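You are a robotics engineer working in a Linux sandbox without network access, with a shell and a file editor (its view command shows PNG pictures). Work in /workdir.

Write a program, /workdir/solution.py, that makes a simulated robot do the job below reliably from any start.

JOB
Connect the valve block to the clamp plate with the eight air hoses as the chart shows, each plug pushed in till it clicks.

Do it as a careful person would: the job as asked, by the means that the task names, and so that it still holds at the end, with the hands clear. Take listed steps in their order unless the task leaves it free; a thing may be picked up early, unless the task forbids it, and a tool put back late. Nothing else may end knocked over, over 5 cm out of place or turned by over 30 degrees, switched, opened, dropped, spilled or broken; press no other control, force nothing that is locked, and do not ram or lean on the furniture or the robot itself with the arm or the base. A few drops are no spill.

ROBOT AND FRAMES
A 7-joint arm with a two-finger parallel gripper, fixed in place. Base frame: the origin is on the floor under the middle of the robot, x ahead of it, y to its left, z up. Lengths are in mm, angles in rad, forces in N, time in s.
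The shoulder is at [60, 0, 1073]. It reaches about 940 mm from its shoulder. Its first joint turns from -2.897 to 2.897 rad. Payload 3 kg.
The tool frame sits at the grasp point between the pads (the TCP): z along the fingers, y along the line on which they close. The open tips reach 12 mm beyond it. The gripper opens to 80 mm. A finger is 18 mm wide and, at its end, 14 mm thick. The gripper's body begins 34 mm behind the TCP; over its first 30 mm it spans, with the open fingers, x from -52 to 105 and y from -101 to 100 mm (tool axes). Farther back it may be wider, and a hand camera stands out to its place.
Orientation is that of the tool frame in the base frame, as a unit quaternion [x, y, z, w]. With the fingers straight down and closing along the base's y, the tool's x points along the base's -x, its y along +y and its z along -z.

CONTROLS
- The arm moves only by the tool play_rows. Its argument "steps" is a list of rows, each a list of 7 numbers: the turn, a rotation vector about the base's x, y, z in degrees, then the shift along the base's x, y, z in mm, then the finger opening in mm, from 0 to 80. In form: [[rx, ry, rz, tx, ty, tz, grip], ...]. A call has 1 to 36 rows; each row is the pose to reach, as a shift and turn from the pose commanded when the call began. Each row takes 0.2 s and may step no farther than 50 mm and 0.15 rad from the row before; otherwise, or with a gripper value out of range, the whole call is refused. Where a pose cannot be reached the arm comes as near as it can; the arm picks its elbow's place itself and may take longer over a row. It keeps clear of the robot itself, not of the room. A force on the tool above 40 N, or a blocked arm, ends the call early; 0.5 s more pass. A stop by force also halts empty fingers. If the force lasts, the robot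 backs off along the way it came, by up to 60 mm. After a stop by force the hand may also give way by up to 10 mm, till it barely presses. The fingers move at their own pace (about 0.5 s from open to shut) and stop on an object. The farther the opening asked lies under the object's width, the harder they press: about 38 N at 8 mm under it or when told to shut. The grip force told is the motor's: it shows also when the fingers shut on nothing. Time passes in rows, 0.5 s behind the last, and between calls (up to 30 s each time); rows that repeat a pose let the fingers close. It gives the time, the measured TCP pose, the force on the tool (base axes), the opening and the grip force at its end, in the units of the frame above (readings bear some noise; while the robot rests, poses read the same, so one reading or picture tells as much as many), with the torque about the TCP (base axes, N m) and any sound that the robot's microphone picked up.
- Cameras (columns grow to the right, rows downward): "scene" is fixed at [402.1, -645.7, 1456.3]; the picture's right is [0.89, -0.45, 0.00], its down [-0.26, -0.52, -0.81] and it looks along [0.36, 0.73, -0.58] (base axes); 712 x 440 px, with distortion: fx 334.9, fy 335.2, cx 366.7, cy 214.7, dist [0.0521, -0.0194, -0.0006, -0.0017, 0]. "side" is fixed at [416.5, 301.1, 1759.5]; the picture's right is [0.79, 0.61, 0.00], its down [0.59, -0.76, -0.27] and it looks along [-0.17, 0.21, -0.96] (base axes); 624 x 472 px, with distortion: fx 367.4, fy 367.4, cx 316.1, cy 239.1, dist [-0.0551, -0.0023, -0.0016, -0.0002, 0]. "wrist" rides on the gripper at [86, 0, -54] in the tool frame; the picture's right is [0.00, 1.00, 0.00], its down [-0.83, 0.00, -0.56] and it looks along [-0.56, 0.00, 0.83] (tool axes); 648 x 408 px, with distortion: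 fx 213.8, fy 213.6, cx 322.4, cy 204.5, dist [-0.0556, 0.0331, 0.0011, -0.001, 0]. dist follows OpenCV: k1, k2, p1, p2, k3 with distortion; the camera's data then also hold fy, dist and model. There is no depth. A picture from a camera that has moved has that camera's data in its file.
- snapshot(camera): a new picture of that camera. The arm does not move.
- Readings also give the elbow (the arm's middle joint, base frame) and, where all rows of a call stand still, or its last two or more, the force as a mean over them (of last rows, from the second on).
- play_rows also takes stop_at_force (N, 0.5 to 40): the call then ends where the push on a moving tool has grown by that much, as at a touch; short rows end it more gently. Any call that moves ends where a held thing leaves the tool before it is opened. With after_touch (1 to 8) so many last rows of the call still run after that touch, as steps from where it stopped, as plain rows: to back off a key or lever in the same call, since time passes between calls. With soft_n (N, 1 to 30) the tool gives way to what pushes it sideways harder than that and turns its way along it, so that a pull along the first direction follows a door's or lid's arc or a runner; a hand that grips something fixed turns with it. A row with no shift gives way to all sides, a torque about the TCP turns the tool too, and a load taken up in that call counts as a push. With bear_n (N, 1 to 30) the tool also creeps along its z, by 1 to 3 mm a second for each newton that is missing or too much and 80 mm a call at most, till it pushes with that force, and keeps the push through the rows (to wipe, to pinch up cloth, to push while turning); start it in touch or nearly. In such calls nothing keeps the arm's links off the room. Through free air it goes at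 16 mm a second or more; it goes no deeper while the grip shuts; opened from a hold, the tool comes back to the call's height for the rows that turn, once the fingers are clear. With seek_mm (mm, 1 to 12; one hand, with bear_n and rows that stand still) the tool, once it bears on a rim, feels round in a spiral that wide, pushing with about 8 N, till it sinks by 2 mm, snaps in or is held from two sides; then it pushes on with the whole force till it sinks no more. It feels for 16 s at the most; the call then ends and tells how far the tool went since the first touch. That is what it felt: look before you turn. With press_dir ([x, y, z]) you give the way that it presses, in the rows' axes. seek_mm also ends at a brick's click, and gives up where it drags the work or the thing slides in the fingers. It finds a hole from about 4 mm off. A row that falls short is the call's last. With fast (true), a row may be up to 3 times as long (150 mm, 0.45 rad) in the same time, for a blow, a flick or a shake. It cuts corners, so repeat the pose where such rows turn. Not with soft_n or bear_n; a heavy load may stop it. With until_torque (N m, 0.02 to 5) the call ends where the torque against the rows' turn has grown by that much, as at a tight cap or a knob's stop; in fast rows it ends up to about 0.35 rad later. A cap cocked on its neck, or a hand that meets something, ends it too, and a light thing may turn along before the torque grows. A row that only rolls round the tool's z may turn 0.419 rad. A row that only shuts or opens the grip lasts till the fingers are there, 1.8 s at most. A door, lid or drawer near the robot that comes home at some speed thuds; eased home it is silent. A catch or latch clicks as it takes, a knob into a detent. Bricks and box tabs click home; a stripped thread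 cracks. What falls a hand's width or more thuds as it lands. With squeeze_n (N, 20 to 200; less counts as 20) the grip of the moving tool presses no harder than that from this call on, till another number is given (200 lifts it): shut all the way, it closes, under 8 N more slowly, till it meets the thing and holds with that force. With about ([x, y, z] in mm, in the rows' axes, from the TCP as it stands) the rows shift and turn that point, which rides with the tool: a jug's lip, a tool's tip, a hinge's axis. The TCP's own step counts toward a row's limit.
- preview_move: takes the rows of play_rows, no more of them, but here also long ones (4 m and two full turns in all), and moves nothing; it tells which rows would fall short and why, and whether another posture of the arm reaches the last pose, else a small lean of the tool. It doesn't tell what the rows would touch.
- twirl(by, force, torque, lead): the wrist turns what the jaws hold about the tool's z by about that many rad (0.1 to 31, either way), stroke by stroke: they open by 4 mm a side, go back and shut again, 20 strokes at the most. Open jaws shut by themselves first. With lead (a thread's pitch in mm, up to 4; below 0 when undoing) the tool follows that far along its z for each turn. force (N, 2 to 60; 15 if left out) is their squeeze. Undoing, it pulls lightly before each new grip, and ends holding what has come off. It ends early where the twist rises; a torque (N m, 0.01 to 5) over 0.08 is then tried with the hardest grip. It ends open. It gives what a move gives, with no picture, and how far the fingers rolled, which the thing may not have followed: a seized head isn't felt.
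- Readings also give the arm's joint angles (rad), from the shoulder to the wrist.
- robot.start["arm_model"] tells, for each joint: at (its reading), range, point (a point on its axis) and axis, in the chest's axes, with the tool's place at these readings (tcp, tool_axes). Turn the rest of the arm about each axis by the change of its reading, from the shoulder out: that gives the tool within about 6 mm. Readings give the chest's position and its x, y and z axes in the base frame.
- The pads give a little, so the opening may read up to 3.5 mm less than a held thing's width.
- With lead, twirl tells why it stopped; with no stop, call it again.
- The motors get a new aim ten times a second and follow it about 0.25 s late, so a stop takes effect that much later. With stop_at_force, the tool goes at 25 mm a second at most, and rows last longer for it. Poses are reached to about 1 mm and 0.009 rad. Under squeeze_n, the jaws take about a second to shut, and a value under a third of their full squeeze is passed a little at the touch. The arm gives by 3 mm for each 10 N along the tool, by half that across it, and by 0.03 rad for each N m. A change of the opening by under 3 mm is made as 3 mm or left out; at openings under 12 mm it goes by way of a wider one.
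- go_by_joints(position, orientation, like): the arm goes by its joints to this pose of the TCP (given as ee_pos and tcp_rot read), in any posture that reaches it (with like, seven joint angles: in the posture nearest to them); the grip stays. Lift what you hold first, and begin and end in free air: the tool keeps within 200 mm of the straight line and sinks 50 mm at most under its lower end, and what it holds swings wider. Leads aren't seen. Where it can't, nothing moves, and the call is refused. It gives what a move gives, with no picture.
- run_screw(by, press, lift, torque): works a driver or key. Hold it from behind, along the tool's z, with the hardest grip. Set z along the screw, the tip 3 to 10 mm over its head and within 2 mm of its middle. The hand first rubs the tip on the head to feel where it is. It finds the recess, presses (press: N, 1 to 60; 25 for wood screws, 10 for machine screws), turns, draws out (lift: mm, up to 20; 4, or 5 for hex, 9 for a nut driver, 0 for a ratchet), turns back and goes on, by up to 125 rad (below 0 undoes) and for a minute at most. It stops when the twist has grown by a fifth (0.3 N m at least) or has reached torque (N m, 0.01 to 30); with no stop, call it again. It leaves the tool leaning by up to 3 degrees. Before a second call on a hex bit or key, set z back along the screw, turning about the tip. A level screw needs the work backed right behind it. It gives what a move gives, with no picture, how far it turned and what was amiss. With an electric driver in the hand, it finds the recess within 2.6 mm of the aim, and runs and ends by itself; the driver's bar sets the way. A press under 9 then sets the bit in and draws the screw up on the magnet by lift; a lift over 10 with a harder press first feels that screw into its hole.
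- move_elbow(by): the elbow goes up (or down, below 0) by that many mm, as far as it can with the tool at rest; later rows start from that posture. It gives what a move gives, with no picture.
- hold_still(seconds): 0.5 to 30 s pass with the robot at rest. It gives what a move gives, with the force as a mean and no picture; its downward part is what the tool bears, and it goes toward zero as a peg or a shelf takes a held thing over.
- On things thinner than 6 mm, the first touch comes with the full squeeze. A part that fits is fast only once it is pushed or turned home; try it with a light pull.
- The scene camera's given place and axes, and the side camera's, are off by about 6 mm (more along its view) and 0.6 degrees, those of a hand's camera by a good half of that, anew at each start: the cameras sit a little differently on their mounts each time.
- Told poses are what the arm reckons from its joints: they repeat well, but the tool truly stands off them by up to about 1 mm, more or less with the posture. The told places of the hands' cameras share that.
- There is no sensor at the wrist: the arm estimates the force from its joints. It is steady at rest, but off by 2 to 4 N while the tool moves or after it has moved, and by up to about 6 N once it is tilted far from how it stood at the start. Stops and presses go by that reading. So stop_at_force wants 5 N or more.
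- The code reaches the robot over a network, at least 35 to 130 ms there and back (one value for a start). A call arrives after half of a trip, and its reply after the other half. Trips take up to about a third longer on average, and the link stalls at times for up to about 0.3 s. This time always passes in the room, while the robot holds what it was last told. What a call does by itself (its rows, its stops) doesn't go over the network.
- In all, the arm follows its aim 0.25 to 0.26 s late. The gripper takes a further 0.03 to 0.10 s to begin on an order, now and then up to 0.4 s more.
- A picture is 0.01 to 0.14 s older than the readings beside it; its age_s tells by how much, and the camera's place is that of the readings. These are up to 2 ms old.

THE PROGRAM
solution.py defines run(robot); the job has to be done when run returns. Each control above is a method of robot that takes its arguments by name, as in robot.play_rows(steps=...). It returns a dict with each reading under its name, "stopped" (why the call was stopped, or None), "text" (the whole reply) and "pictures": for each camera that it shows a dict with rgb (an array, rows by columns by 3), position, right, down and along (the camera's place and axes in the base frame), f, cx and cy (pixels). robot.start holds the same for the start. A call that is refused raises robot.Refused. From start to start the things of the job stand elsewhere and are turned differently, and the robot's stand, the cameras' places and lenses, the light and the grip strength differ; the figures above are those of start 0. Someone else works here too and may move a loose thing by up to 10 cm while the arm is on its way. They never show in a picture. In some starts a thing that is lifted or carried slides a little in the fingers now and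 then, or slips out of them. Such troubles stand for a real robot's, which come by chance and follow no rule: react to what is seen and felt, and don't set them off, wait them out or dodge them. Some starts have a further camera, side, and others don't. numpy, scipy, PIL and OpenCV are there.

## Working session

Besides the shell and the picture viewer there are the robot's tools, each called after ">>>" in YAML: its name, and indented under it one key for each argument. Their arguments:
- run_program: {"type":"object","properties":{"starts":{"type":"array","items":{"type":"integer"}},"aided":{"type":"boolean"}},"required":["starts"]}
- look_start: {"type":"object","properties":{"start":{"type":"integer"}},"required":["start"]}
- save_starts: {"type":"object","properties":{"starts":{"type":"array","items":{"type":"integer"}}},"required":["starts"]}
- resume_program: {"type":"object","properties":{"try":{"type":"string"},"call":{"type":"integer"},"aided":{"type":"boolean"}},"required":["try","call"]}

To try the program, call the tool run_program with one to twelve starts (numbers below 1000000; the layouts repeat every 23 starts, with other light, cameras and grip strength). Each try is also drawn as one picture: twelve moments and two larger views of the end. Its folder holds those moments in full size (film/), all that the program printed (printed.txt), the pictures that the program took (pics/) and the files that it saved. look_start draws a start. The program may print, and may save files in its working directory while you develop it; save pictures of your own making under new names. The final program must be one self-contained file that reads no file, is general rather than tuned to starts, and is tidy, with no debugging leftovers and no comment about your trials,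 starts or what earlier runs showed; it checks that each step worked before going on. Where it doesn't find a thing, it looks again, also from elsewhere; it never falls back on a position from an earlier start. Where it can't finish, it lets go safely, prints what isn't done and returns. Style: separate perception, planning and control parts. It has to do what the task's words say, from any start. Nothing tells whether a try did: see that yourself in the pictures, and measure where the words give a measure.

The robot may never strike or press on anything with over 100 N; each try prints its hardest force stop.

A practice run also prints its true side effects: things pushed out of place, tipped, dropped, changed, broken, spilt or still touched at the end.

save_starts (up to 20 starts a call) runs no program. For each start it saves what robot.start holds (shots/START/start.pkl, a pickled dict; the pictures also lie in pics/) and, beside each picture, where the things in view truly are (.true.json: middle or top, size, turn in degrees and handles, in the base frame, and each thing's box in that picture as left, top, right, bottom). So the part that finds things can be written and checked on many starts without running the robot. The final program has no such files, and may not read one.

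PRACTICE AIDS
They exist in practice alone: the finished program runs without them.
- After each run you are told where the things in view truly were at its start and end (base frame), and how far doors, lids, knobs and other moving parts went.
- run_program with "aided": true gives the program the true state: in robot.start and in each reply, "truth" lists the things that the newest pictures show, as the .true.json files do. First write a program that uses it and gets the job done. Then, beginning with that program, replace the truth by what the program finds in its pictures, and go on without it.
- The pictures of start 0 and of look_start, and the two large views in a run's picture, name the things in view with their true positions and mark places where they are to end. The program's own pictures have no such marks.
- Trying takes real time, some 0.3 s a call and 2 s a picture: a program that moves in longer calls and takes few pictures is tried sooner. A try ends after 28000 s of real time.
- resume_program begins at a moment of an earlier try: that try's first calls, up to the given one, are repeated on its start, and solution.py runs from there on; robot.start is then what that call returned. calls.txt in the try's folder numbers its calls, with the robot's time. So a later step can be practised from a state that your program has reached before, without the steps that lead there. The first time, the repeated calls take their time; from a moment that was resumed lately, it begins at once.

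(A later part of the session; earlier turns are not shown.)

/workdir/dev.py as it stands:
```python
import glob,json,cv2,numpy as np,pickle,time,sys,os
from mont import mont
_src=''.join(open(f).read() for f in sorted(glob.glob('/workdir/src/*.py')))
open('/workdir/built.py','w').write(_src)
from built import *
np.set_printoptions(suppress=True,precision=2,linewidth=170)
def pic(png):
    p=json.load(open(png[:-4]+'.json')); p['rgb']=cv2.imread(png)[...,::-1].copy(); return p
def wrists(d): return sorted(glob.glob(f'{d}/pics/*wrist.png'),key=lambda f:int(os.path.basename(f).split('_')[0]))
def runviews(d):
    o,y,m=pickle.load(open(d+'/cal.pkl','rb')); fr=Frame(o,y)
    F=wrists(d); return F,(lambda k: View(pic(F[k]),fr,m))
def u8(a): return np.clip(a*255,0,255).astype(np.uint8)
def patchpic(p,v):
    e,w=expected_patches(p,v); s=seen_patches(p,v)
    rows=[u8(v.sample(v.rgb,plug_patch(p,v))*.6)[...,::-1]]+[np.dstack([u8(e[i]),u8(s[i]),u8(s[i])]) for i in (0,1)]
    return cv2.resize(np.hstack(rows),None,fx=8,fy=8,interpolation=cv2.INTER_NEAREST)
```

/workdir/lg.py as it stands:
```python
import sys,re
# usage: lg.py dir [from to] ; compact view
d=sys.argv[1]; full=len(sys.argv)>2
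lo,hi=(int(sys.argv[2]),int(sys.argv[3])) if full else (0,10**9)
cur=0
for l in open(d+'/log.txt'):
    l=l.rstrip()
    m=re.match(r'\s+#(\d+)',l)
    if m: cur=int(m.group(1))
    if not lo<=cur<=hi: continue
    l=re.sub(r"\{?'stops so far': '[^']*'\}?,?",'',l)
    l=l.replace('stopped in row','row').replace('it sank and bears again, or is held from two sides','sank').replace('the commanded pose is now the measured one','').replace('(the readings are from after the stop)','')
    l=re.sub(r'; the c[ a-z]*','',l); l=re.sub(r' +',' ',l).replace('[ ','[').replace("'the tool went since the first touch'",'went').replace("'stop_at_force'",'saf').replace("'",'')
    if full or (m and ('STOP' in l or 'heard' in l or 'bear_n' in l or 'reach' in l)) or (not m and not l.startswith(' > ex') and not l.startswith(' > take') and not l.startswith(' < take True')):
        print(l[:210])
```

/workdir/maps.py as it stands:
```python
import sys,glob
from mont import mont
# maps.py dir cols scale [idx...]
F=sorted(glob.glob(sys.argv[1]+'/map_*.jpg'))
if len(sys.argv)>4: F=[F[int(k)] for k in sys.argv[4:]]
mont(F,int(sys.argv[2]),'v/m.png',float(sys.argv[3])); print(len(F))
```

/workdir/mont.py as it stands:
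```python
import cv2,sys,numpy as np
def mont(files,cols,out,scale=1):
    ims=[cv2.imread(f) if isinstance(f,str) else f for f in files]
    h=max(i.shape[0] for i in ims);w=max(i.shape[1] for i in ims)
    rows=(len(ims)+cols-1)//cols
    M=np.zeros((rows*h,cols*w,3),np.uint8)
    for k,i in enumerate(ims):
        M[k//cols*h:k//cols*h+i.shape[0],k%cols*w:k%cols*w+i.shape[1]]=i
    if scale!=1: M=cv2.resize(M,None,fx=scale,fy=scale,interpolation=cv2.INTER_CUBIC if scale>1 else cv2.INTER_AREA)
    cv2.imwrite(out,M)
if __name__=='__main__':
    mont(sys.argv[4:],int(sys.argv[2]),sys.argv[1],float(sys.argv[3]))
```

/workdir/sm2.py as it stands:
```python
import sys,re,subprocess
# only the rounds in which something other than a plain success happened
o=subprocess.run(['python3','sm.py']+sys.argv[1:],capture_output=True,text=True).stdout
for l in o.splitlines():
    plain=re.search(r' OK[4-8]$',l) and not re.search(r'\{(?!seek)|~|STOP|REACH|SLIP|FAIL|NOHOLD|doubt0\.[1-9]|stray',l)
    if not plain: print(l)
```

>>> run_program:
  starts: [317,340,363,304,327,314,299,316,309,302,306,319]

```text
start 317: the program ran to its end; ended at 1536 s after 612 calls; force stops 0; side effects: none; picture: runs/027_start317/film.png
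truly, at the start (base frame, mm): blue air hose middle [201.0, 412.0, 744.0]; blue hose plug middle [-59.0, 415.0, 747.0], turned -91.0 degrees; blue hose plug middle [461.0, 408.0, 747.0], turned -92.0 degrees; yellow air hose middle [180.0, 456.0, 744.0]; yellow hose plug middle [-80.0, 456.0, 747.0], turned -92.0 degrees; yellow hose plug middle [440.0, 456.0, 747.0], turned -91.0 degrees; blue air hose middle [180.0, 484.0, 744.0]; blue hose plug middle [-80.0, 484.0, 747.0], turned -90.0 degrees; blue hose plug middle [440.0, 484.0, 747.0], turned -91.0 degrees; yellow air hose middle [244.0, 631.0, 744.0]; yellow hose plug middle [-16.0, 641.0, 747.0], turned -108.0 degrees; yellow hose plug middle [503.0, 614.0, 747.0], turned -107.0 degrees; blue air hose middle [180.0, 540.0, 744.0]; blue hose plug middle [-80.0, 540.0, 747.0], turned -90.0 degrees; blue hose plug middle [440.0, 540.0, 747.0], turned -91.0 degrees; yellow air hose middle [245.0, 569.0, 744.0]
truly, at the end (base frame, mm): blue air hose middle [231.0, 555.0, 758.0]; blue hose plug middle [105.0, 680.0, 770.0], turned -1.0 degrees; blue hose plug middle [357.0, 679.0, 770.0], turned -16.0 degrees; yellow air hose middle [127.0, 555.0, 756.0]; yellow hose plug middle [3.0, 679.0, 770.0], turned 105.0 degrees; yellow hose plug middle [255.0, 680.0, 769.0], turned -24.0 degrees; blue air hose middle [95.0, 556.0, 755.0]; blue hose plug middle [-31.0, 680.0, 770.0], turned 13.0 degrees; blue hose plug middle [221.0, 680.0, 770.0], turned -2.0 degrees; yellow air hose middle [129.0, 592.0, 754.0]; yellow hose plug middle [-65.0, 680.0, 770.0], turned 48.0 degrees; yellow hose plug middle [322.0, 680.0, 770.0], turned -58.0 degrees; blue air hose middle [230.0, 589.0, 757.0]; blue hose plug middle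 [37.0, 680.0, 770.0], turned 3.0 degrees; blue hose plug middle [424.0, 679.0, 769.0], turned -101.0 degrees; yellow air hose middle [265.0, 590.0, 755.0]
Not connected: valve 4 yellow to clamp C yellow.

start 340: the program ran to its end; ended at 1325 s after 618 calls; force stops 0; side effects: none; picture: runs/027_start340/film.png
truly, at the start (base frame, mm): blue air hose middle [201.0, 412.0, 744.0]; blue hose plug middle [-59.0, 415.0, 747.0], turned -91.0 degrees; blue hose plug middle [461.0, 408.0, 747.0], turned -92.0 degrees; yellow air hose middle [180.0, 456.0, 744.0]; yellow hose plug middle [-80.0, 456.0, 747.0], turned -92.0 degrees; yellow hose plug middle [440.0, 456.0, 747.0], turned -91.0 degrees; blue air hose middle [180.0, 484.0, 744.0]; blue hose plug middle [-80.0, 484.0, 747.0], turned -90.0 degrees; blue hose plug middle [440.0, 484.0, 747.0], turned -91.0 degrees; yellow air hose middle [244.0, 631.0, 744.0]; yellow hose plug middle [-15.0, 641.0, 747.0], turned -109.0 degrees; yellow hose plug middle [504.0, 613.0, 747.0], turned -107.0 degrees; blue air hose middle [180.0, 540.0, 744.0]; blue hose plug middle [-80.0, 540.0, 747.0], turned -90.0 degrees; blue hose plug middle [440.0, 540.0, 747.0], turned -91.0 degrees; yellow air hose middle [245.0, 569.0, 744.0]
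truly, at the end (base frame, mm): blue air hose middle [233.0, 555.0, 761.0]; blue hose plug middle [105.0, 680.0, 770.0], turned -2.0 degrees; blue hose plug middle [357.0, 680.0, 769.0], turned -31.0 degrees; yellow air hose middle [263.0, 555.0, 759.0]; yellow hose plug middle [139.0, 680.0, 770.0], turned 3.0 degrees; yellow hose plug middle [391.0, 679.0, 770.0], turned -99.0 degrees; blue air hose middle [97.0, 555.0, 759.0]; blue hose plug middle [-31.0, 680.0, 770.0], turned -3.0 degrees; blue hose plug middle [221.0, 679.0, 770.0], turned -77.0 degrees; yellow air hose middle [267.0, 591.0, 752.0]; yellow hose plug middle [72.0, 680.0, 770.0], turned 42.0 degrees; yellow hose plug middle [459.0, 679.0, 769.0], turned -9.0 degrees; blue air hose middle [230.0, 589.0, 760.0]; blue hose plug middle [38.0, 680.0, 770.0], turned 5.0 degrees; blue hose plug middle [424.0, 680.0, 770.0], turned -146.0 degrees; yellow air hose middle [127.0, 556.0, 754.0]
All eight hoses are connected.

start 363: the program ran to its end; ended at 1289 s after 588 calls; force stops 0; side effects: none; picture: runs/027_start363/film.png
truly, at the start (base frame, mm): blue air hose middle [201.0, 412.0, 744.0]; blue hose plug middle [-59.0, 415.0, 747.0], turned -91.0 degrees; blue hose plug middle [461.0, 408.0, 747.0], turned -92.0 degrees; yellow air hose middle [180.0, 456.0, 744.0]; yellow hose plug middle [-80.0, 456.0, 747.0], turned -92.0 degrees; yellow hose plug middle [440.0, 456.0, 747.0], turned -91.0 degrees; blue air hose middle [180.0, 484.0, 744.0]; blue hose plug middle [-80.0, 484.0, 747.0], turned -90.0 degrees; blue hose plug middle [440.0, 484.0, 747.0], turned -91.0 degrees; yellow air hose middle [244.0, 631.0, 744.0]; yellow hose plug middle [-16.0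, 641.0, 747.0], turned -108.0 degrees; yellow hose plug middle [503.0, 614.0, 747.0], turned -107.0 degrees; blue air hose middle [180.0, 540.0, 744.0]; blue hose plug middle [-80.0, 540.0, 747.0], turned -90.0 degrees; blue hose plug middle [440.0, 540.0, 747.0], turned -91.0 degrees; yellow air hose middle [245.0, 569.0, 744.0]
truly, at the end (base frame, mm): blue air hose middle [233.0, 555.0, 759.0]; blue hose plug middle [105.0, 680.0, 770.0], turned -7.0 degrees; blue hose plug middle [357.0, 680.0, 770.0], turned -92.0 degrees; yellow air hose middle [264.0, 555.0, 757.0]; yellow hose plug middle [139.0, 679.0, 770.0], turned -78.0 degrees; yellow hose plug middle [391.0, 679.0, 770.0], turned -119.0 degrees; blue air hose middle [97.0, 556.0, 756.0]; blue hose plug middle [-31.0, 680.0, 770.0], turned -29.0 degrees; blue hose plug middle [221.0, 680.0, 770.0], turned -17.0 degrees; yellow air hose middle [128.0, 590.0, 754.0]; yellow hose plug middle [-65.0, 680.0, 770.0], turned 15.0 degrees; yellow hose plug middle [322.0, 680.0, 770.0], turned -40.0 degrees; blue air hose middle [232.0, 591.0, 757.0]; blue hose plug middle [37.0, 680.0, 770.0], turned 41.0 degrees; blue hose plug middle [424.0, 680.0, 770.0], turned -152.0 degrees; yellow air hose middle [168.0, 577.0, 758.0]
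All eight hoses are connected.

start 304: the program ran to its end; ended at 962 s after 465 calls; force stops 0; side effects: none; picture: runs/027_start304/film.png
truly, at the start (base frame, mm): blue air hose middle [326.0, -311.0, 746.0]; blue hose plug middle [396.0, -65.0, 748.0], turned 166.0 degrees; blue hose plug middle [318.0, -568.0, 747.0], turned 5.0 degrees; yellow air hose middle [343.0, -208.0, 744.0]; yellow hose plug middle [310.0, 49.0, 747.0], turned 173.0 degrees; yellow hose plug middle [341.0, -467.0, 747.0], turned 145.0 degrees; blue air hose middle [387.0, -292.0, 744.0]; blue hose plug middle [380.0, -32.0, 747.0], turned 79.0 degrees; blue hose plug middle [393.0, -552.0, 747.0], turned 144.0 degrees; yellow air hose middle [411.0, -230.0, 744.0]; yellow hose plug middle [412.0, 30.0, 747.0], turned 164.0 degrees; yellow hose plug middle [412.0, -490.0, 747.0], turned 163.0 degrees; blue air hose middle [498.0, -337.0, 747.0]; blue hose plug middle [425.0, -88.0, 747.0], turned -161.0 degrees; blue hose plug middle [543.0, -591.0, 747.0], turned 4.0 degrees; yellow air hose middle [463.0, -208.0, 744.0]
truly, at the end (base frame, mm): blue air hose middle [456.0, -289.0, 758.0]; blue hose plug middle [580.0, -155.0, 770.0], turned -91.0 degrees; blue hose plug middle [580.0, -407.0, 769.0], turned -92.0 degrees; yellow air hose middle [455.0, -316.0, 760.0]; yellow hose plug middle [580.0, -189.0, 770.0], turned -91.0 degrees; yellow hose plug middle [580.0, -441.0, 770.0], turned 131.0 degrees; blue air hose middle [484.0, -175.0, 763.0]; blue hose plug middle [580.0, -20.0, 770.0], turned -161.0 degrees; blue hose plug middle [580.0, -271.0, 770.0], turned 145.0 degrees; yellow air hose middle [456.0, -180.0, 755.0]; yellow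 hose plug middle [580.0, -53.0, 770.0], turned -64.0 degrees; yellow hose plug middle [580.0, -305.0, 770.0], turned -91.0 degrees; blue air hose middle [490.0, -145.0, 757.0]; blue hose plug middle [579.0, 48.0, 770.0], turned 92.0 degrees; blue hose plug middle [580.0, -338.0, 770.0], turned 89.0 degrees; yellow air hose middle [491.0, -316.0, 758.0]
All eight hoses are connected.

start 327: the program ran to its end; ended at 954 s after 464 calls; force stops 0; side effects: none; picture: runs/027_start327/film.png
truly, at the start (base frame, mm): blue air hose middle [326.0, -311.0, 746.0]; blue hose plug middle [396.0, -65.0, 748.0], turned 166.0 degrees; blue hose plug middle [318.0, -568.0, 747.0], turned 5.0 degrees; yellow air hose middle [343.0, -208.0, 744.0]; yellow hose plug middle [310.0, 49.0, 747.0], turned 173.0 degrees; yellow hose plug middle [341.0, -467.0, 747.0], turned 145.0 degrees; blue air hose middle [387.0, -292.0, 744.0]; blue hose plug middle [380.0, -32.0, 747.0], turned 79.0 degrees; blue hose plug middle [393.0, -552.0, 747.0], turned 144.0 degrees; yellow air hose middle [411.0, -230.0, 744.0]; yellow hose plug middle [412.0, 30.0, 747.0], turned 164.0 degrees; yellow hose plug middle [412.0, -490.0, 747.0], turned 163.0 degrees; blue air hose middle [498.0, -337.0, 747.0]; blue hose plug middle [425.0, -88.0, 747.0], turned -161.0 degrees; blue hose plug middle [543.0, -591.0, 747.0], turned 4.0 degrees; yellow air hose middle [463.0, -208.0, 744.0]
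truly, at the end (base frame, mm): blue air hose middle [458.0, -292.0, 759.0]; blue hose plug middle [580.0, -155.0, 770.0], turned -84.0 degrees; blue hose plug middle [580.0, -407.0, 770.0], turned 90.0 degrees; yellow air hose middle [455.0, -315.0, 759.0]; yellow hose plug middle [580.0, -189.0, 770.0], turned -90.0 degrees; yellow hose plug middle [580.0, -441.0, 770.0], turned 118.0 degrees; blue air hose middle [482.0, -172.0, 762.0]; blue hose plug middle [580.0, -19.0, 770.0], turned -167.0 degrees; blue hose plug middle [580.0, -271.0, 770.0], turned 89.0 degrees; yellow air hose middle [490.0, -317.0, 758.0]; yellow hose plug middle [580.0, -122.0, 770.0], turned 34.0 degrees; yellow hose plug middle [580.0, -509.0, 770.0], turned 91.0 degrees; blue air hose middle [493.0, -281.0, 755.0]; blue hose plug middle [580.0, -87.0, 770.0], turned 92.0 degrees; blue hose plug middle [580.0, -475.0, 770.0], turned 89.0 degrees; yellow air hose middle [456.0, -182.0, 755.0]
All eight hoses are connected.

start 314: the program ran to its end; ended at 973 s after 482 calls; force stops 0; side effects: none; picture: runs/027_start314/film.png
truly, at the start (base frame, mm): blue air hose middle [260.0, 369.0, 744.0]; blue hose plug middle [0.0, 362.0, 747.0], turned -88.0 degrees; blue hose plug middle [520.0, 375.0, 747.0], turned -89.0 degrees; yellow air hose middle [280.0, 406.0, 744.0]; yellow hose plug middle [20.0, 406.0, 747.0], turned -92.0 degrees; yellow hose plug middle [540.0, 406.0, 747.0], turned -92.0 degrees; blue air hose middle [368.0, 486.0, 746.0]; blue hose plug middle [115.0, 429.0, 747.0], turned -73.0 degrees; blue hose plug middle [625.0, 527.0, 747.0], turned 96.0 degrees; yellow air hose middle [276.0, 469.0, 746.0]; yellow hose plug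 middle [17.0, 473.0, 747.0], turned 93.0 degrees; yellow hose plug middle [535.0, 443.0, 747.0], turned -98.0 degrees; blue air hose middle [280.0, 494.0, 744.0]; blue hose plug middle [21.0, 489.0, 747.0], turned -96.0 degrees; blue hose plug middle [539.0, 477.0, 747.0], turned -112.0 degrees; yellow air hose middle [270.0, 519.0, 744.0]
truly, at the end (base frame, mm): blue air hose middle [331.0, 505.0, 761.0]; blue hose plug middle [205.0, 630.0, 770.0], turned -12.0 degrees; blue hose plug middle [457.0, 630.0, 770.0], turned 58.0 degrees; yellow air hose middle [365.0, 506.0, 757.0]; yellow hose plug middle [239.0, 630.0, 770.0], turned 52.0 degrees; yellow hose plug middle [491.0, 629.0, 770.0], turned -60.0 degrees; blue air hose middle [201.0, 507.0, 756.0]; blue hose plug middle [69.0, 630.0, 770.0], turned 178.0 degrees; blue hose plug middle [321.0, 630.0, 770.0], turned -178.0 degrees; yellow air hose middle [224.0, 506.0, 757.0]; yellow hose plug middle [103.0, 630.0, 770.0], turned 3.0 degrees; yellow hose plug middle [355.0, 630.0, 770.0], turned 0.0 degrees; blue air hose middle [331.0, 544.0, 759.0]; blue hose plug middle [138.0, 629.0, 770.0], turned 4.0 degrees; blue hose plug middle [524.0, 630.0, 769.0], turned -98.0 degrees; yellow air hose middle [365.0, 540.0, 756.0]
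All eight hoses are connected.

start 299: the program ran to its end; ended at 993 s after 468 calls; force stops 0; side effects: none; picture: runs/027_start299/film.png
truly, at the start (base frame, mm): blue air hose middle [271.0, 423.0, 744.0]; blue hose plug middle [11.0, 419.0, 747.0], turned -89.0 degrees; blue hose plug middle [531.0, 427.0, 747.0], turned -90.0 degrees; yellow air hose middle [280.0, 456.0, 744.0]; yellow hose plug middle [20.0, 456.0, 747.0], turned -92.0 degrees; yellow hose plug middle [540.0, 456.0, 747.0], turned -92.0 degrees; blue air hose middle [280.0, 484.0, 744.0]; blue hose plug middle [20.0, 484.0, 747.0], turned -95.0 degrees; blue hose plug middle [540.0, 484.0, 747.0], turned -107.0 degrees; yellow air hose middle [280.0, 512.0, 744.0]; yellow hose plug middle [20.0, 512.0, 747.0], turned -92.0 degrees; yellow hose plug middle [540.0, 512.0, 747.0], turned -92.0 degrees; blue air hose middle [280.0, 540.0, 744.0]; blue hose plug middle [20.0, 540.0, 747.0], turned -95.0 degrees; blue hose plug middle [540.0, 540.0, 747.0], turned -104.0 degrees; yellow air hose middle [356.0, 596.0, 747.0]
truly, at the end (base frame, mm): blue air hose middle [332.0, 555.0, 760.0]; blue hose plug middle [205.0, 680.0, 770.0], turned 0.0 degrees; blue hose plug middle [457.0, 679.0, 770.0], turned -132.0 degrees; yellow air hose middle [365.0, 556.0, 758.0]; yellow hose plug middle [239.0, 680.0, 770.0], turned -13.0 degrees; yellow hose plug middle [491.0, 680.0, 770.0], turned -164.0 degrees; blue air hose middle [195.0, 555.0, 757.0]; blue hose plug middle [69.0, 679.0, 770.0], turned 14.0 degrees; blue hose plug middle [321.0, 679.0, 770.0], turned -8.0 degrees; yellow air hose middle [229.0, 556.0, 755.0]; yellow hose plug middle [103.0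, 680.0, 770.0], turned 14.0 degrees; yellow hose plug middle [355.0, 679.0, 770.0], turned 0.0 degrees; blue air hose middle [331.0, 589.0, 758.0]; blue hose plug middle [138.0, 680.0, 770.0], turned 18.0 degrees; blue hose plug middle [524.0, 679.0, 769.0], turned -17.0 degrees; yellow air hose middle [365.0, 590.0, 755.0]
All eight hoses are connected.

start 316: the program ran to its end; ended at 991 s after 468 calls; force stops 0; side effects: none; picture: runs/027_start316/film.png
truly, at the start (base frame, mm): blue air hose middle [284.0, 369.0, 744.0]; blue hose plug middle [24.0, 366.0, 747.0], turned -89.0 degrees; blue hose plug middle [544.0, 372.0, 747.0], turned -90.0 degrees; yellow air hose middle [415.0, 435.0, 746.0]; yellow hose plug middle [158.0, 392.0, 747.0], turned -89.0 degrees; yellow hose plug middle [670.0, 484.0, 747.0], turned -82.0 degrees; blue air hose middle [312.0, 432.0, 744.0]; blue hose plug middle [52.0, 433.0, 747.0], turned -87.0 degrees; blue hose plug middle [571.0, 425.0, 747.0], turned -96.0 degrees; yellow air hose middle [323.0, 460.0, 745.0]; yellow hose plug middle [64.0, 461.0, 747.0], turned -110.0 degrees; yellow hose plug middle [582.0, 442.0, 748.0], turned -7.0 degrees; blue air hose middle [330.0, 490.0, 744.0]; blue hose plug middle [70.0, 490.0, 747.0], turned -90.0 degrees; blue hose plug middle [590.0, 490.0, 747.0], turned -91.0 degrees; yellow air hose middle [330.0, 518.0, 744.0]
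truly, at the end (base frame, mm): blue air hose middle [381.0, 505.0, 761.0]; blue hose plug middle [255.0, 630.0, 770.0], turned 2.0 degrees; blue hose plug middle [507.0, 630.0, 770.0], turned -8.0 degrees; yellow air hose middle [415.0, 506.0, 756.0]; yellow hose plug middle [289.0, 630.0, 770.0], turned -8.0 degrees; yellow hose plug middle [541.0, 630.0, 770.0], turned -135.0 degrees; blue air hose middle [244.0, 505.0, 758.0]; blue hose plug middle [119.0, 629.0, 770.0], turned 62.0 degrees; blue hose plug middle [371.0, 630.0, 770.0], turned -7.0 degrees; yellow air hose middle [279.0, 505.0, 755.0]; yellow hose plug middle [153.0, 629.0, 770.0], turned -1.0 degrees; yellow hose plug middle [405.0, 630.0, 770.0], turned 0.0 degrees; blue air hose middle [380.0, 539.0, 758.0]; blue hose plug middle [187.0, 630.0, 770.0], turned 11.0 degrees; blue hose plug middle [574.0, 629.0, 770.0], turned -7.0 degrees; yellow air hose middle [416.0, 541.0, 756.0]
All eight hoses are connected.

start 309: the program ran to its end; ended at 938 s after 455 calls; force stops 0; side effects: none; picture: runs/027_start309/film.png
truly, at the start (base frame, mm): blue air hose middle [272.0, 417.0, 744.0]; blue hose plug middle [12.0, 408.0, 747.0], turned -93.0 degrees; blue hose plug middle [531.0, 426.0, 747.0], turned -96.0 degrees; yellow air hose middle [368.0, 461.0, 748.0]; yellow hose plug middle [112.0, 421.0, 748.0], turned -84.0 degrees; yellow hose plug middle [619.0, 527.0, 747.0], turned 106.0 degrees; blue air hose middle [240.0, 460.0, 744.0]; blue hose plug middle [-17.0, 491.0, 747.0], turned -101.0 degrees; blue hose plug middle [499.0, 463.0, 747.0], turned -80.0 degrees; yellow air hose middle [329.0, 505.0, 744.0]; yellow hose plug middle [70.0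, 520.0, 747.0], turned -91.0 degrees; yellow hose plug middle [587.0, 478.0, 747.0], turned -96.0 degrees; blue air hose middle [255.0, 553.0, 746.0]; blue hose plug middle [-2.0, 544.0, 747.0], turned -92.0 degrees; blue hose plug middle [491.0, 637.0, 748.0], turned 125.0 degrees; yellow air hose middle [280.0, 569.0, 744.0]
truly, at the end (base frame, mm): blue air hose middle [330.0, 555.0, 762.0]; blue hose plug middle [205.0, 680.0, 770.0], turned -35.0 degrees; blue hose plug middle [457.0, 680.0, 770.0], turned -72.0 degrees; yellow air hose middle [364.0, 557.0, 759.0]; yellow hose plug middle [239.0, 680.0, 770.0], turned -180.0 degrees; yellow hose plug middle [491.0, 680.0, 770.0], turned 179.0 degrees; blue air hose middle [194.0, 555.0, 759.0]; blue hose plug middle [69.0, 680.0, 770.0], turned 97.0 degrees; blue hose plug middle [321.0, 679.0, 770.0], turned -30.0 degrees; yellow air hose middle [229.0, 555.0, 755.0]; yellow hose plug middle [103.0, 679.0, 770.0], turned 99.0 degrees; yellow hose plug middle [355.0, 679.0, 770.0], turned -4.0 degrees; blue air hose middle [331.0, 590.0, 757.0]; blue hose plug middle [137.0, 680.0, 770.0], turned 0.0 degrees; blue hose plug middle [524.0, 680.0, 770.0], turned 1.0 degrees; yellow air hose middle [365.0, 590.0, 760.0]
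All eight hoses are connected.

start 302: the program ran to its end; ended at 1379 s after 625 calls; force stops 0; side effects: none; picture: runs/027_start302/film.png
truly, at the start (base frame, mm): blue air hose middle [430.0, 104.0, 744.0]; blue hose plug middle [246.0, 288.0, 747.0], turned -135.0 degrees; blue hose plug middle [614.0, -79.0, 747.0], turned -136.0 degrees; yellow air hose middle [450.0, 124.0, 744.0]; yellow hose plug middle [266.0, 308.0, 747.0], turned -137.0 degrees; yellow hose plug middle [634.0, -60.0, 747.0], turned -137.0 degrees; blue air hose middle [553.0, 71.0, 744.0]; blue hose plug middle [360.0, 244.0, 747.0], turned 41.0 degrees; blue hose plug middle [766.0, -76.0, 747.0], turned -122.0 degrees; yellow air hose middle [484.0, 160.0, 745.0]; yellow hose plug middle [305.0, 349.0, 747.0], turned 44.0 degrees; yellow hose plug middle [656.0, -34.0, 748.0], turned -132.0 degrees; blue air hose middle [509.0, 184.0, 744.0]; blue hose plug middle [325.0, 368.0, 747.0], turned -140.0 degrees; blue hose plug middle [693.0, 0.0, 747.0], turned -154.0 degrees; yellow air hose middle [717.0, 177.0, 768.0]
truly, at the end (base frame, mm): blue air hose middle [557.0, 157.0, 758.0]; blue hose plug middle [555.0, 335.0, 770.0], turned -39.0 degrees; blue hose plug middle [733.0, 157.0, 770.0], turned -110.0 degrees; yellow air hose middle [579.0, 136.0, 757.0]; yellow hose plug middle [579.0, 312.0, 770.0], turned -63.0 degrees; yellow hose plug middle [757.0, 133.0, 769.0], turned 161.0 degrees; blue air hose middle [461.0, 253.0, 759.0]; blue hose plug middle [459.0, 432.0, 770.0], turned -107.0 degrees; blue hose plug middle [637.0, 254.0, 770.0], turned -52.0 degrees; yellow air hose middle [484.0, 231.0, 756.0]; yellow hose plug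 middle [483.0, 408.0, 770.0], turned -45.0 degrees; yellow hose plug middle [661.0, 230.0, 770.0], turned -45.0 degrees; blue air hose middle [582.0, 183.0, 756.0]; blue hose plug middle [507.0, 383.0, 770.0], turned 136.0 degrees; blue hose plug middle [781.0, 110.0, 770.0], turned 134.0 degrees; yellow air hose middle [535.0, 265.0, 759.0]
All eight hoses are connected.

start 306: the program ran to its end; ended at 1584 s after 708 calls; force stops 1, the hardest at 40 N; side effects: none; picture: runs/027_start306/film.png
truly, at the start (base frame, mm): blue air hose middle [453.0, 131.0, 744.0]; blue hose plug middle [269.0, 315.0, 747.0], turned -145.0 degrees; blue hose plug middle [635.0, -54.0, 747.0], turned 131.0 degrees; yellow air hose middle [485.0, 160.0, 744.0]; yellow hose plug middle [301.0, 344.0, 747.0], turned -137.0 degrees; yellow hose plug middle [669.0, -24.0, 747.0], turned -137.0 degrees; blue air hose middle [561.0, 149.0, 746.0]; blue hose plug middle [359.0, 312.0, 747.0], turned 51.0 degrees; blue hose plug middle [773.0, -1.0, 747.0], turned -120.0 degrees; yellow air hose middle [528.0, 201.0, 744.0]; yellow hose plug middle [342.0, 380.0, 747.0], turned -139.0 degrees; yellow hose plug middle [688.0, -3.0, 747.0], turned -155.0 degrees; blue air hose middle [520.0, 210.0, 748.0]; blue hose plug middle [355.0, 399.0, 747.0], turned 51.0 degrees; blue hose plug middle [583.0, -27.0, 748.0], turned 179.0 degrees; yellow air hose middle [679.0, 265.0, 746.0]
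truly, at the end (base frame, mm): blue air hose middle [592.0, 192.0, 766.0]; blue hose plug middle [590.0, 371.0, 770.0], turned 80.0 degrees; blue hose plug middle [769.0, 193.0, 770.0], turned 136.0 degrees; yellow air hose middle [614.0, 198.0, 762.0]; yellow hose plug middle [613.0, 347.0, 770.0], turned -41.0 degrees; yellow hose plug middle [793.0, 169.0, 770.0], turned 138.0 degrees; blue air hose middle [614.0, 220.0, 758.0]; blue hose plug middle [543.0, 419.0, 770.0], turned -25.0 degrees; blue hose plug middle [815.0, 145.0, 770.0], turned 138.0 degrees; yellow air hose middle [517.0, 269.0, 758.0]; yellow hose plug middle [518.0, 443.0, 770.0], turned -34.0 degrees; yellow hose plug middle [696.0, 265.0, 770.0], turned -47.0 degrees; blue air hose middle [493.0, 292.0, 756.0]; blue hose plug middle [494.0, 467.0, 770.0], turned -46.0 degrees; blue hose plug middle [672.0, 289.0, 769.0], turned -45.0 degrees; yellow air hose middle [633.0, 199.0, 757.0]
All eight hoses are connected.

start 319: the program ran to its end; ended at 1385 s after 667 calls; force stops 0; side effects: none; picture: runs/027_start319/film.png
truly, at the start (base frame, mm): blue air hose middle [280.0, 378.0, 744.0]; blue hose plug middle [20.0, 378.0, 747.0], turned -90.0 degrees; blue hose plug middle [540.0, 378.0, 747.0], turned -91.0 degrees; yellow air hose middle [348.0, 402.0, 744.0]; yellow hose plug middle [88.0, 399.0, 747.0], turned -92.0 degrees; yellow hose plug middle [608.0, 405.0, 747.0], turned -91.0 degrees; blue air hose middle [268.0, 430.0, 744.0]; blue hose plug middle [8.0, 433.0, 747.0], turned -91.0 degrees; blue hose plug middle [528.0, 428.0, 747.0], turned -92.0 degrees; yellow air hose middle [280.0, 462.0, 744.0]; yellow hose plug middle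 [20.0, 462.0, 747.0], turned -92.0 degrees; yellow hose plug middle [540.0, 462.0, 747.0], turned -91.0 degrees; blue air hose middle [280.0, 490.0, 744.0]; blue hose plug middle [20.0, 490.0, 747.0], turned -90.0 degrees; blue hose plug middle [540.0, 490.0, 747.0], turned -91.0 degrees; yellow air hose middle [280.0, 518.0, 744.0]
truly, at the end (base frame, mm): blue air hose middle [333.0, 505.0, 759.0]; blue hose plug middle [205.0, 630.0, 770.0], turned 0.0 degrees; blue hose plug middle [457.0, 630.0, 770.0], turned -38.0 degrees; yellow air hose middle [365.0, 506.0, 757.0]; yellow hose plug middle [239.0, 630.0, 770.0], turned -1.0 degrees; yellow hose plug middle [491.0, 630.0, 770.0], turned -14.0 degrees; blue air hose middle [195.0, 506.0, 757.0]; blue hose plug middle [69.0, 630.0, 770.0], turned 16.0 degrees; blue hose plug middle [321.0, 630.0, 770.0], turned -4.0 degrees; yellow air hose middle [229.0, 506.0, 754.0]; yellow hose plug middle [103.0, 629.0, 770.0], turned 133.0 degrees; yellow hose plug middle [355.0, 630.0, 770.0], turned -139.0 degrees; blue air hose middle [330.0, 541.0, 758.0]; blue hose plug middle [137.0, 630.0, 770.0], turned 127.0 degrees; blue hose plug middle [524.0, 630.0, 770.0], turned -85.0 degrees; yellow air hose middle [364.0, 540.0, 752.0]
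All eight hoses are connected.
```

```bash
cd /workdir; for d in runs/027_*; do echo $d $(grep 'TRUTH' $d/log.txt | cut -c1-70) thud $(grep -c thud $d/log.txt) pop $(grep -c "'pop" $d/log.txt); done; python3 sm.py runs/027_start317 | cut -c1-130;  python3 maps.py runs/027_start317 3 .7 0 2 4 6 8 10 14 20 -1
```

```text
runs/027_start299 TRUTH links 20 30 27 39 14 24 21 28 open [] thud 0 pop 0
runs/027_start302 TRUTH links 19 45 22 33 13 21 16 25 open [] thud 0 pop 0
runs/027_start304 TRUTH links 20 26 26 28 129 21 21 23 open [] thud 0 pop 0
runs/027_start306 TRUTH links 86 22 23 26 14 17 16 35 open [] thud 0 pop 0
runs/027_start309 TRUTH links 17 24 30 27 10 19 16 26 open [] thud 0 pop 0
runs/027_start314 TRUTH links 17 29 23 30 17 19 17 26 open [] thud 0 pop 0
runs/027_start316 TRUTH links 16 22 19 28 9 18 15 24 open [] thud 0 pop 0
runs/027_start317 TRUTH links 22 21 22 30 18 20 20 7256 open [((0, 7), (1, 5))] thud 0 pop 0
runs/027_start319 TRUTH links 20 41 23 36 15 23 16 27 open [] thud 0 pop 0
runs/027_start327 TRUTH links 16 25 24 29 130 19 18 26 open [] thud 0 pop 0
runs/027_start340 TRUTH links 20 24 20 36 12 22 16 25 open [] thud 0 pop 0
runs/027_start363 TRUTH links 18 24 24 27 11 26 16 24 open [] thud 0 pop 0
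== runs/027_start317
20/p10 n0 b(-22,-25,179).93>00 g30,38 rake
31/p13 n0 b(-22,-72,192).89>00 g2,38 shift s16
45/p16 n0 b(-42,-78,193).93>00 g38,38 s4 {seek} OK7
73/p22 n1 b(418,-25,20).91>12 g38,17 rake
84/p25 n1 b(424,-60,13).87>12 g38,2 s0[-20. -0.] {seek} OK7
115/p31 n2 stray stray y(91,-65,176).87>01 g12,38 s0 {seek} OK7
144/p37 n3 stray doubt0.03 y(477,-93,6).78>13 g4,12 s0[26. 6.] OK4
171/p43 n4 y(595,-111,2).88>17 z8.4p-2.2 g38,38 s0 {seek} OK6 {joints 0.977 0.456 > 1.328 0.058 }
199/p49 n5 stray y(123,-135,177).86>05 g10,2 s0[-28. -8.] MISS
215/p54 n5 stray y(128,-136,176).80>05 g8,2 s0[-30. -10.] MISS
233/p59 n5 stray y(129,-137,176).75>05 g8,2 shift s0
252/p64 n5 stray y(135,-110,159).80>05 z11.4p-7.1 g38,38 s-4 OK5
278/p70 n6 stray b(533,-152,4).94>16 g38,38 s0 {seek} OK6
305/p76 n7 stray b(109,-167,171).93>04 g30,34 s0 OK4
330/p82 n8 stray y(322,-120,7).54>11 UNSEEN
338/p86 n8 stray y(505,-63,17).61>11 UNSEEN
346/p90 n8 b(25,-208,180).94>02 g12,38 s0 OK4
371/p96 n9 stray b(480,-196,3).92>10 g38,28 s0 OK4
396/p102 n10 stray y(506,-64,18).58>11 UNSEEN
404/p106 n10 stray y(382,-94,25).50>11 UNSEEN
412/p110 n10 y(25,-239,181).88>03 g23,38 s0 {seek} OK5
438/p116 n11 stray doubt0.15 y(497,-245,355).80>11 g38,26 shift s0
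456/p121 n11 stray y(498,-230,-4).79>11 g38,38 s0 OK5
482/p127 n12 stray y(506,-64,17).50>15 UNSEEN
490/p131 n12 b(555,-283,-1).94>14 g38,38 s0 OK4
515/p137 n13 stray b(66,-276,193).95>06 g38,38 s0 {seek} OK7
543/p143 n14 stray y(133,-115,167).51>07 UNSEEN
551/p147 n14 stray y(390,-93,22).52>15 UNSEEN
559/p151 n14 none
565/p154 n14 stray y(347,-109,196).56>07 UNSEEN
573/p158 n14 none
579/p161 n14 stray y(504,-65,17).51>15 g38,2 X shift s0 MISS
594/p166 n14 stray y(335,-115,63).56>15 UNSEEN
602/p170 n14 stray y(506,-63,18).56>15 UNSEEN
611/p174 n14
TRUTH links 22 21 22 30 18 20 20 7256 open [((0, 7), (1, 5))]
9
```

View /workdir/v/m.png

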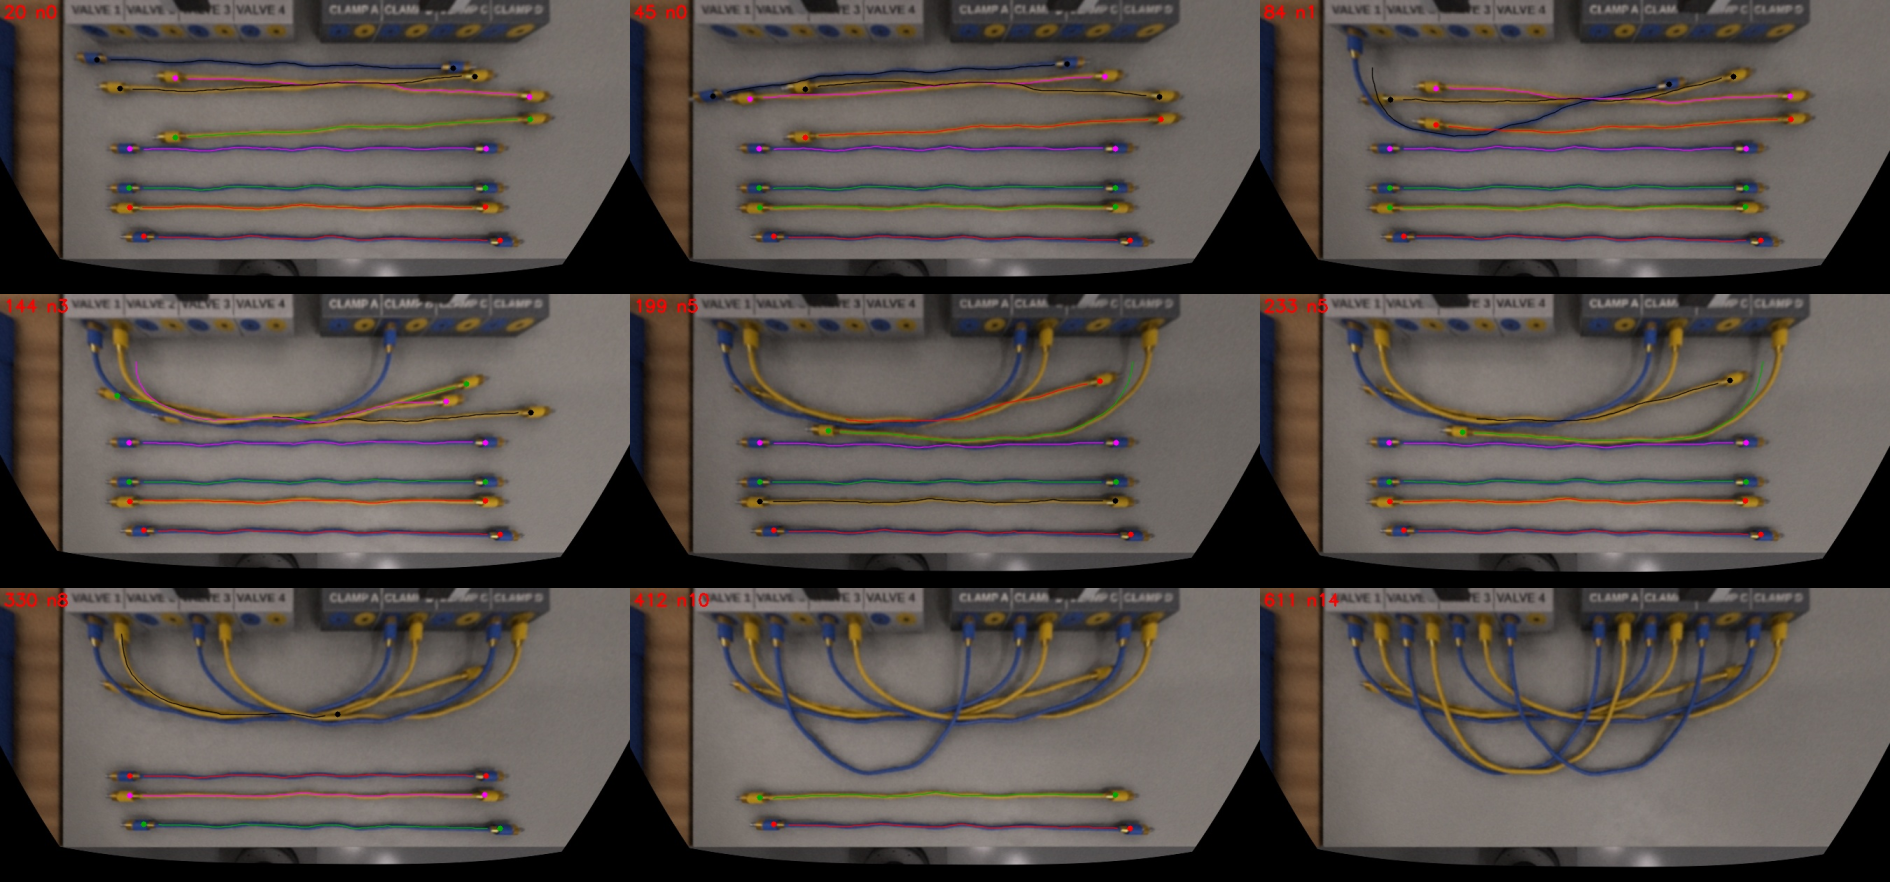

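```bash
cd /workdir && for c in 115 171 278 305; do python3 lg.py runs/027_start317 $c $((c+1)) | grep 'Hose\|TASK\|SURV' | cut -c1-150; done; cat t_task.py; python3 sm2.py runs/027_start{306,319,302} | cut -c1-110
```

```text
SURVEY call 115 pic 31 wall 470 seated [(0, 0), (1, 2)]
 Hose[<y [598.1 -108.5 7.5] y3 p0.0 m0.86> port None stray doubt 0.01]
 Hose[<y [516.7 -60.3 7.5] y11 p0.0 m0.74> port None stray doubt 0.00]
TASK [<y [91.4 -65.2 7.5] y176 p0.0 m0.87>, [0, 1]]
SURVEY call 171 pic 43 wall 743 seated [(0, 0), (0, 1), (1, 2), (1, 3)]
 Hose[<y [70.7 -93.7 7.5] y154 p0.0 m0.51> <y [509.6 -63.3 7.5] y14 p0.0 m0.77> port None doubt 0.36]
TASK [<y [595. -110.9 7.5] y2 p0.0 m0.88>, [1, 7]]
SURVEY call 278 pic 70 wall 1206 seated [(0, 0), (0, 1), (0, 5), (1, 2), (1, 3), (1, 7)]
 Hose[<y [511. -62.8 7.5] y15 p0.0 m0.78> port None stray doubt 0.00]
TASK [<b [533.2 -151.6 7.5] y4 p0.0 m0.94>, [1, 6]]
SURVEY call 305 pic 76 wall 1300 seated [(0, 0), (0, 1), (0, 5), (1, 2), (1, 3), (1, 6), (1, 7)]
 Hose[<b [109.2 -167.4 7.5] y171 p0.0 m0.93> port (1, 6) doubt 0.00]
 Hose[<y [508.7 -63.2 7.5] y15 p0.0 m0.75> port None stray doubt 0.00]
TASK [<b [109.2 -167.4 7.5] y171 p0.0 m0.93>, [0, 4]]
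from dev import *
cal=pickle.load(open('cal.pkl','rb'))
for s in range(23):
    b,m=cal[s]; fr=Frame(b[0].first-[0,0,30],b[0].yaw)
    v=View(pic(wrists(f'sv/{s}')[2]),fr,m)
    B=Bench([Block(fr.from_base(k.first),wrapped(k.yaw-fr.yaw)) for k in b],fr.from_base([60,0,1073]))
    class A: robot=None
    J=Job(A,B,[1,0,3,2]); J.hoses=J.sort_into_hoses(v,J.loose_plugs(v))
    t=choose_task(B,J.links,J.hoses,lambda *c:J.trouble(v,*c))
    print(s,len(J.hoses),sum(h.stray for h in J.hoses),round(max(h.doubt for h in J.hoses),2),t[1].colour,t[1].place[:2].round(),t[2],round(upset(B,*t),1),round(B.stretch(Pose([507,-25,115],90,4))))
== runs/027_start306
20/p10 n0 y(20,-42,184).79>01 g38,38 rake
54/p17 n1 y(476,-69,9).72>13 g6,21 s0[-32. -12.] MISS
66/p20 n1 y(477,-84,7).76>13 g12,10 s0[-26. -6.] aside
84/p23 n1 y(410,-140,340).75>13 UNSEEN
136/p33 n3 y(422,-161,343).71>13 g38,8 s-7 STOP40 {seek} OK6
185/p43 n5 y(109,-129,176).64>05 g16,2 s0[-20. -0.] MISS
195/p46 n5 y(110,-129,176).70>05 z8.1p0.0 g16,2 s0[-20. -0.] MISS
205/p49 n5 y(109,-128,177).65>05 z7.9p0.0 g16,2 shift s0 MISS
263/p60 n7 y(110,-129,177).66>05 z7.7p0.0 g2,2 X haul s-230 {off 0.0}
286/p66 n7 stray y(558,-18,90).00>05 haul s-182 {off -1.0}
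303/p70 n7 stray y(558,-18,90).00>05 haul s-164 {off -0.5}
320/p74 n7 stray b(26,-162,193).93>02 z8.5p-2.6 g2,38 shift s-50 {off -1.0}
385/p86 n9 y(131,-135,182).60>05 z7.7p0.0 g32,2 s0[16. 16.] MISS
395/p89 n9 y(132,-136,185).71>05 z8.3p0.0 g32,2 s0[16. 16.] aside
416/p94 n9 stray y(558,-18,90).00>05 haul s-368 {off 0.0}
475/p104 n11 y(132,-134,174).67>05 g2,2 X shift s0 MISS
486/p107 n11 y(133,-132,173).65>05 z7.5p9.8 g2,2 X haul s-296 {off -0.5}
505/p111 n11 y(128,-137,166).66>05 z8.8p0.0 g2,4 X shift s0 MISS
541/p118 n12 y(91,-198,169).88>07 g38,16 s0 OK3
561/p122 n13 y(131,-136,170).63>05 z7.9p7.2 g2,2 X haul s-344 {off 0.0}
581/p126 n13 y(131,-136,171).68>05 z7.7p12.5 g2,2 X s-7[-32. -12.] MISS
593/p129 n13 y(132,-133,177).62>05 z7.5p12.5 g4,2 X haul s-314 {off -1.5} MISS
655/p141 n15 y(134,-135,176).68>05 z7.5p5.4 g2,2 X s-7[-20. -0.] aside {joints 0.007 0.513 > 0.461 0.012 }
707/p152 n16
TRUTH links 86 22 23 26 14 17 16 35 open []
== runs/027_start319
20/p10 n0 y(66,-27,178).81>01 g38,38 rake
55/p17 n1 y(452,-45,22).91>13 g38,22 rake {joints 0.745 0.506 > 1.26 -0.063 }
67/p20 n1 y(444,-39,30).90>13 g38,31 shift s-44 {off -0.5}
107/p28 n2 b(93,-93,180).82>00 g2,38 s0[-16. -16.] aside
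147/p35 n3 b(424,-82,18).66>12 g2,28 s4[-13. -13.] MISS
158/p38 n3 b(424,-83,17).73>12 g3,28 s4[-12. -12.] MISS
170/p41 n3 b(425,-84,16).74>12 g4,27 shift s16
188/p46 n3 b(379,-83,26).77>12 z8.p-5.8 g38,2 s0[-20. -0.] aside
260/p59 n5 b(386,-82,17).82>12 g38,2 s0[16. 16.] aside
277/p62 n5 b(383,-77,19).79>12 g38,2 shift s0
292/p65 n5 b(372,-78,14).91>12 z8.8p-2.3 g38,2 s0[16. 16.] SLIP
334/p74 n6 stray b(373,-78,14).91>12 g38,2 haul s-194 {off 2.5}
356/p78 n6 b(163,-135,161).71>04 g32,2 X s0[16. 16.] MISS
371/p83 n6 b(162,-139,165).81>04 g30,2 X s0[16. 16.] MISS
382/p86 n6 b(374,-80,18).91>12 g38,2 s0[16. 16.] aside
403/p91 n6 b(158,-147,160).80>04 g24,2 X shift s-26 {off 0.5}
666/p139 n16
TRUTH links 20 41 23 36 15 23 16 27 open []
== runs/027_start302
24/p12 n0 stray y(619,-73,10).92>01 g38,38 s0 {seek} OK7
57/p18 n1 stray y(34,-18,90).00>13 haul s-158 {off 0.0}
74/p22 n1 stray y(34,-18,90).00>13 haul s-224 {off 0.0}
91/p26 n1 stray y(34,-18,90).00>13 haul s-302 {off 2.5} {joints 0.005 0.454 > 0.422 0.021 }
107/p28 n1 y(456,-20,34).82>13 z12.p-6.6 g38,2 rake
118/p31 n1 doubt0.99 b(560,-112,-1).94>12 g38,28 s0 {seek} FAIL2 {seek} SLIP FAIL2
148/p36 n1 doubt0.77 b(-10,-88,170).93>00 g38,14 s0 {seek} OK6
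171/p40 n2 doubt0.61 b(426,-56,20).91>12 g38,2 s-7[-20. -0.] MISS
186/p45 n2 doubt0.56 b(423,-59,21).92>12 z8.5p-2.1 g38,2 s0[-20. -0.] MISS
197/p48 n2 doubt0.30 y(466,-61,19).79>13 z8.3p-2.8 g38,2 nudge
208/p51 n2 doubt0.58 b(423,-66,21).93>12 g38,2 shift s0 MISS
218/p54 n2 doubt0.32 y(468,-72,16).78>13 z8.1p-2.6 g38,10 s0[8. 8.] {seek} OK8
249/p60 n3 b(415,-70,24).69>12 UNSEEN
260/p65 n3 stray b(-0,-18,90).00>12 haul s-368 {off 0.0}
277/p69 n3 stray y(480,-102,347).74>17 z7.9p5.1 g38,38 s0 {seek} OK6
323/p77 n5 b(402,-67,34).77>12 g38,2 X s0[-20. -0.] {seek} FAIL2 {seek} FAIL2
355/p82 n5 b(381,-29,67).86>12 g38,6 s4 {seek} OK9
624/p130 n16
TRUTH links 19 45 22 33 13 21 16 25 open []
```

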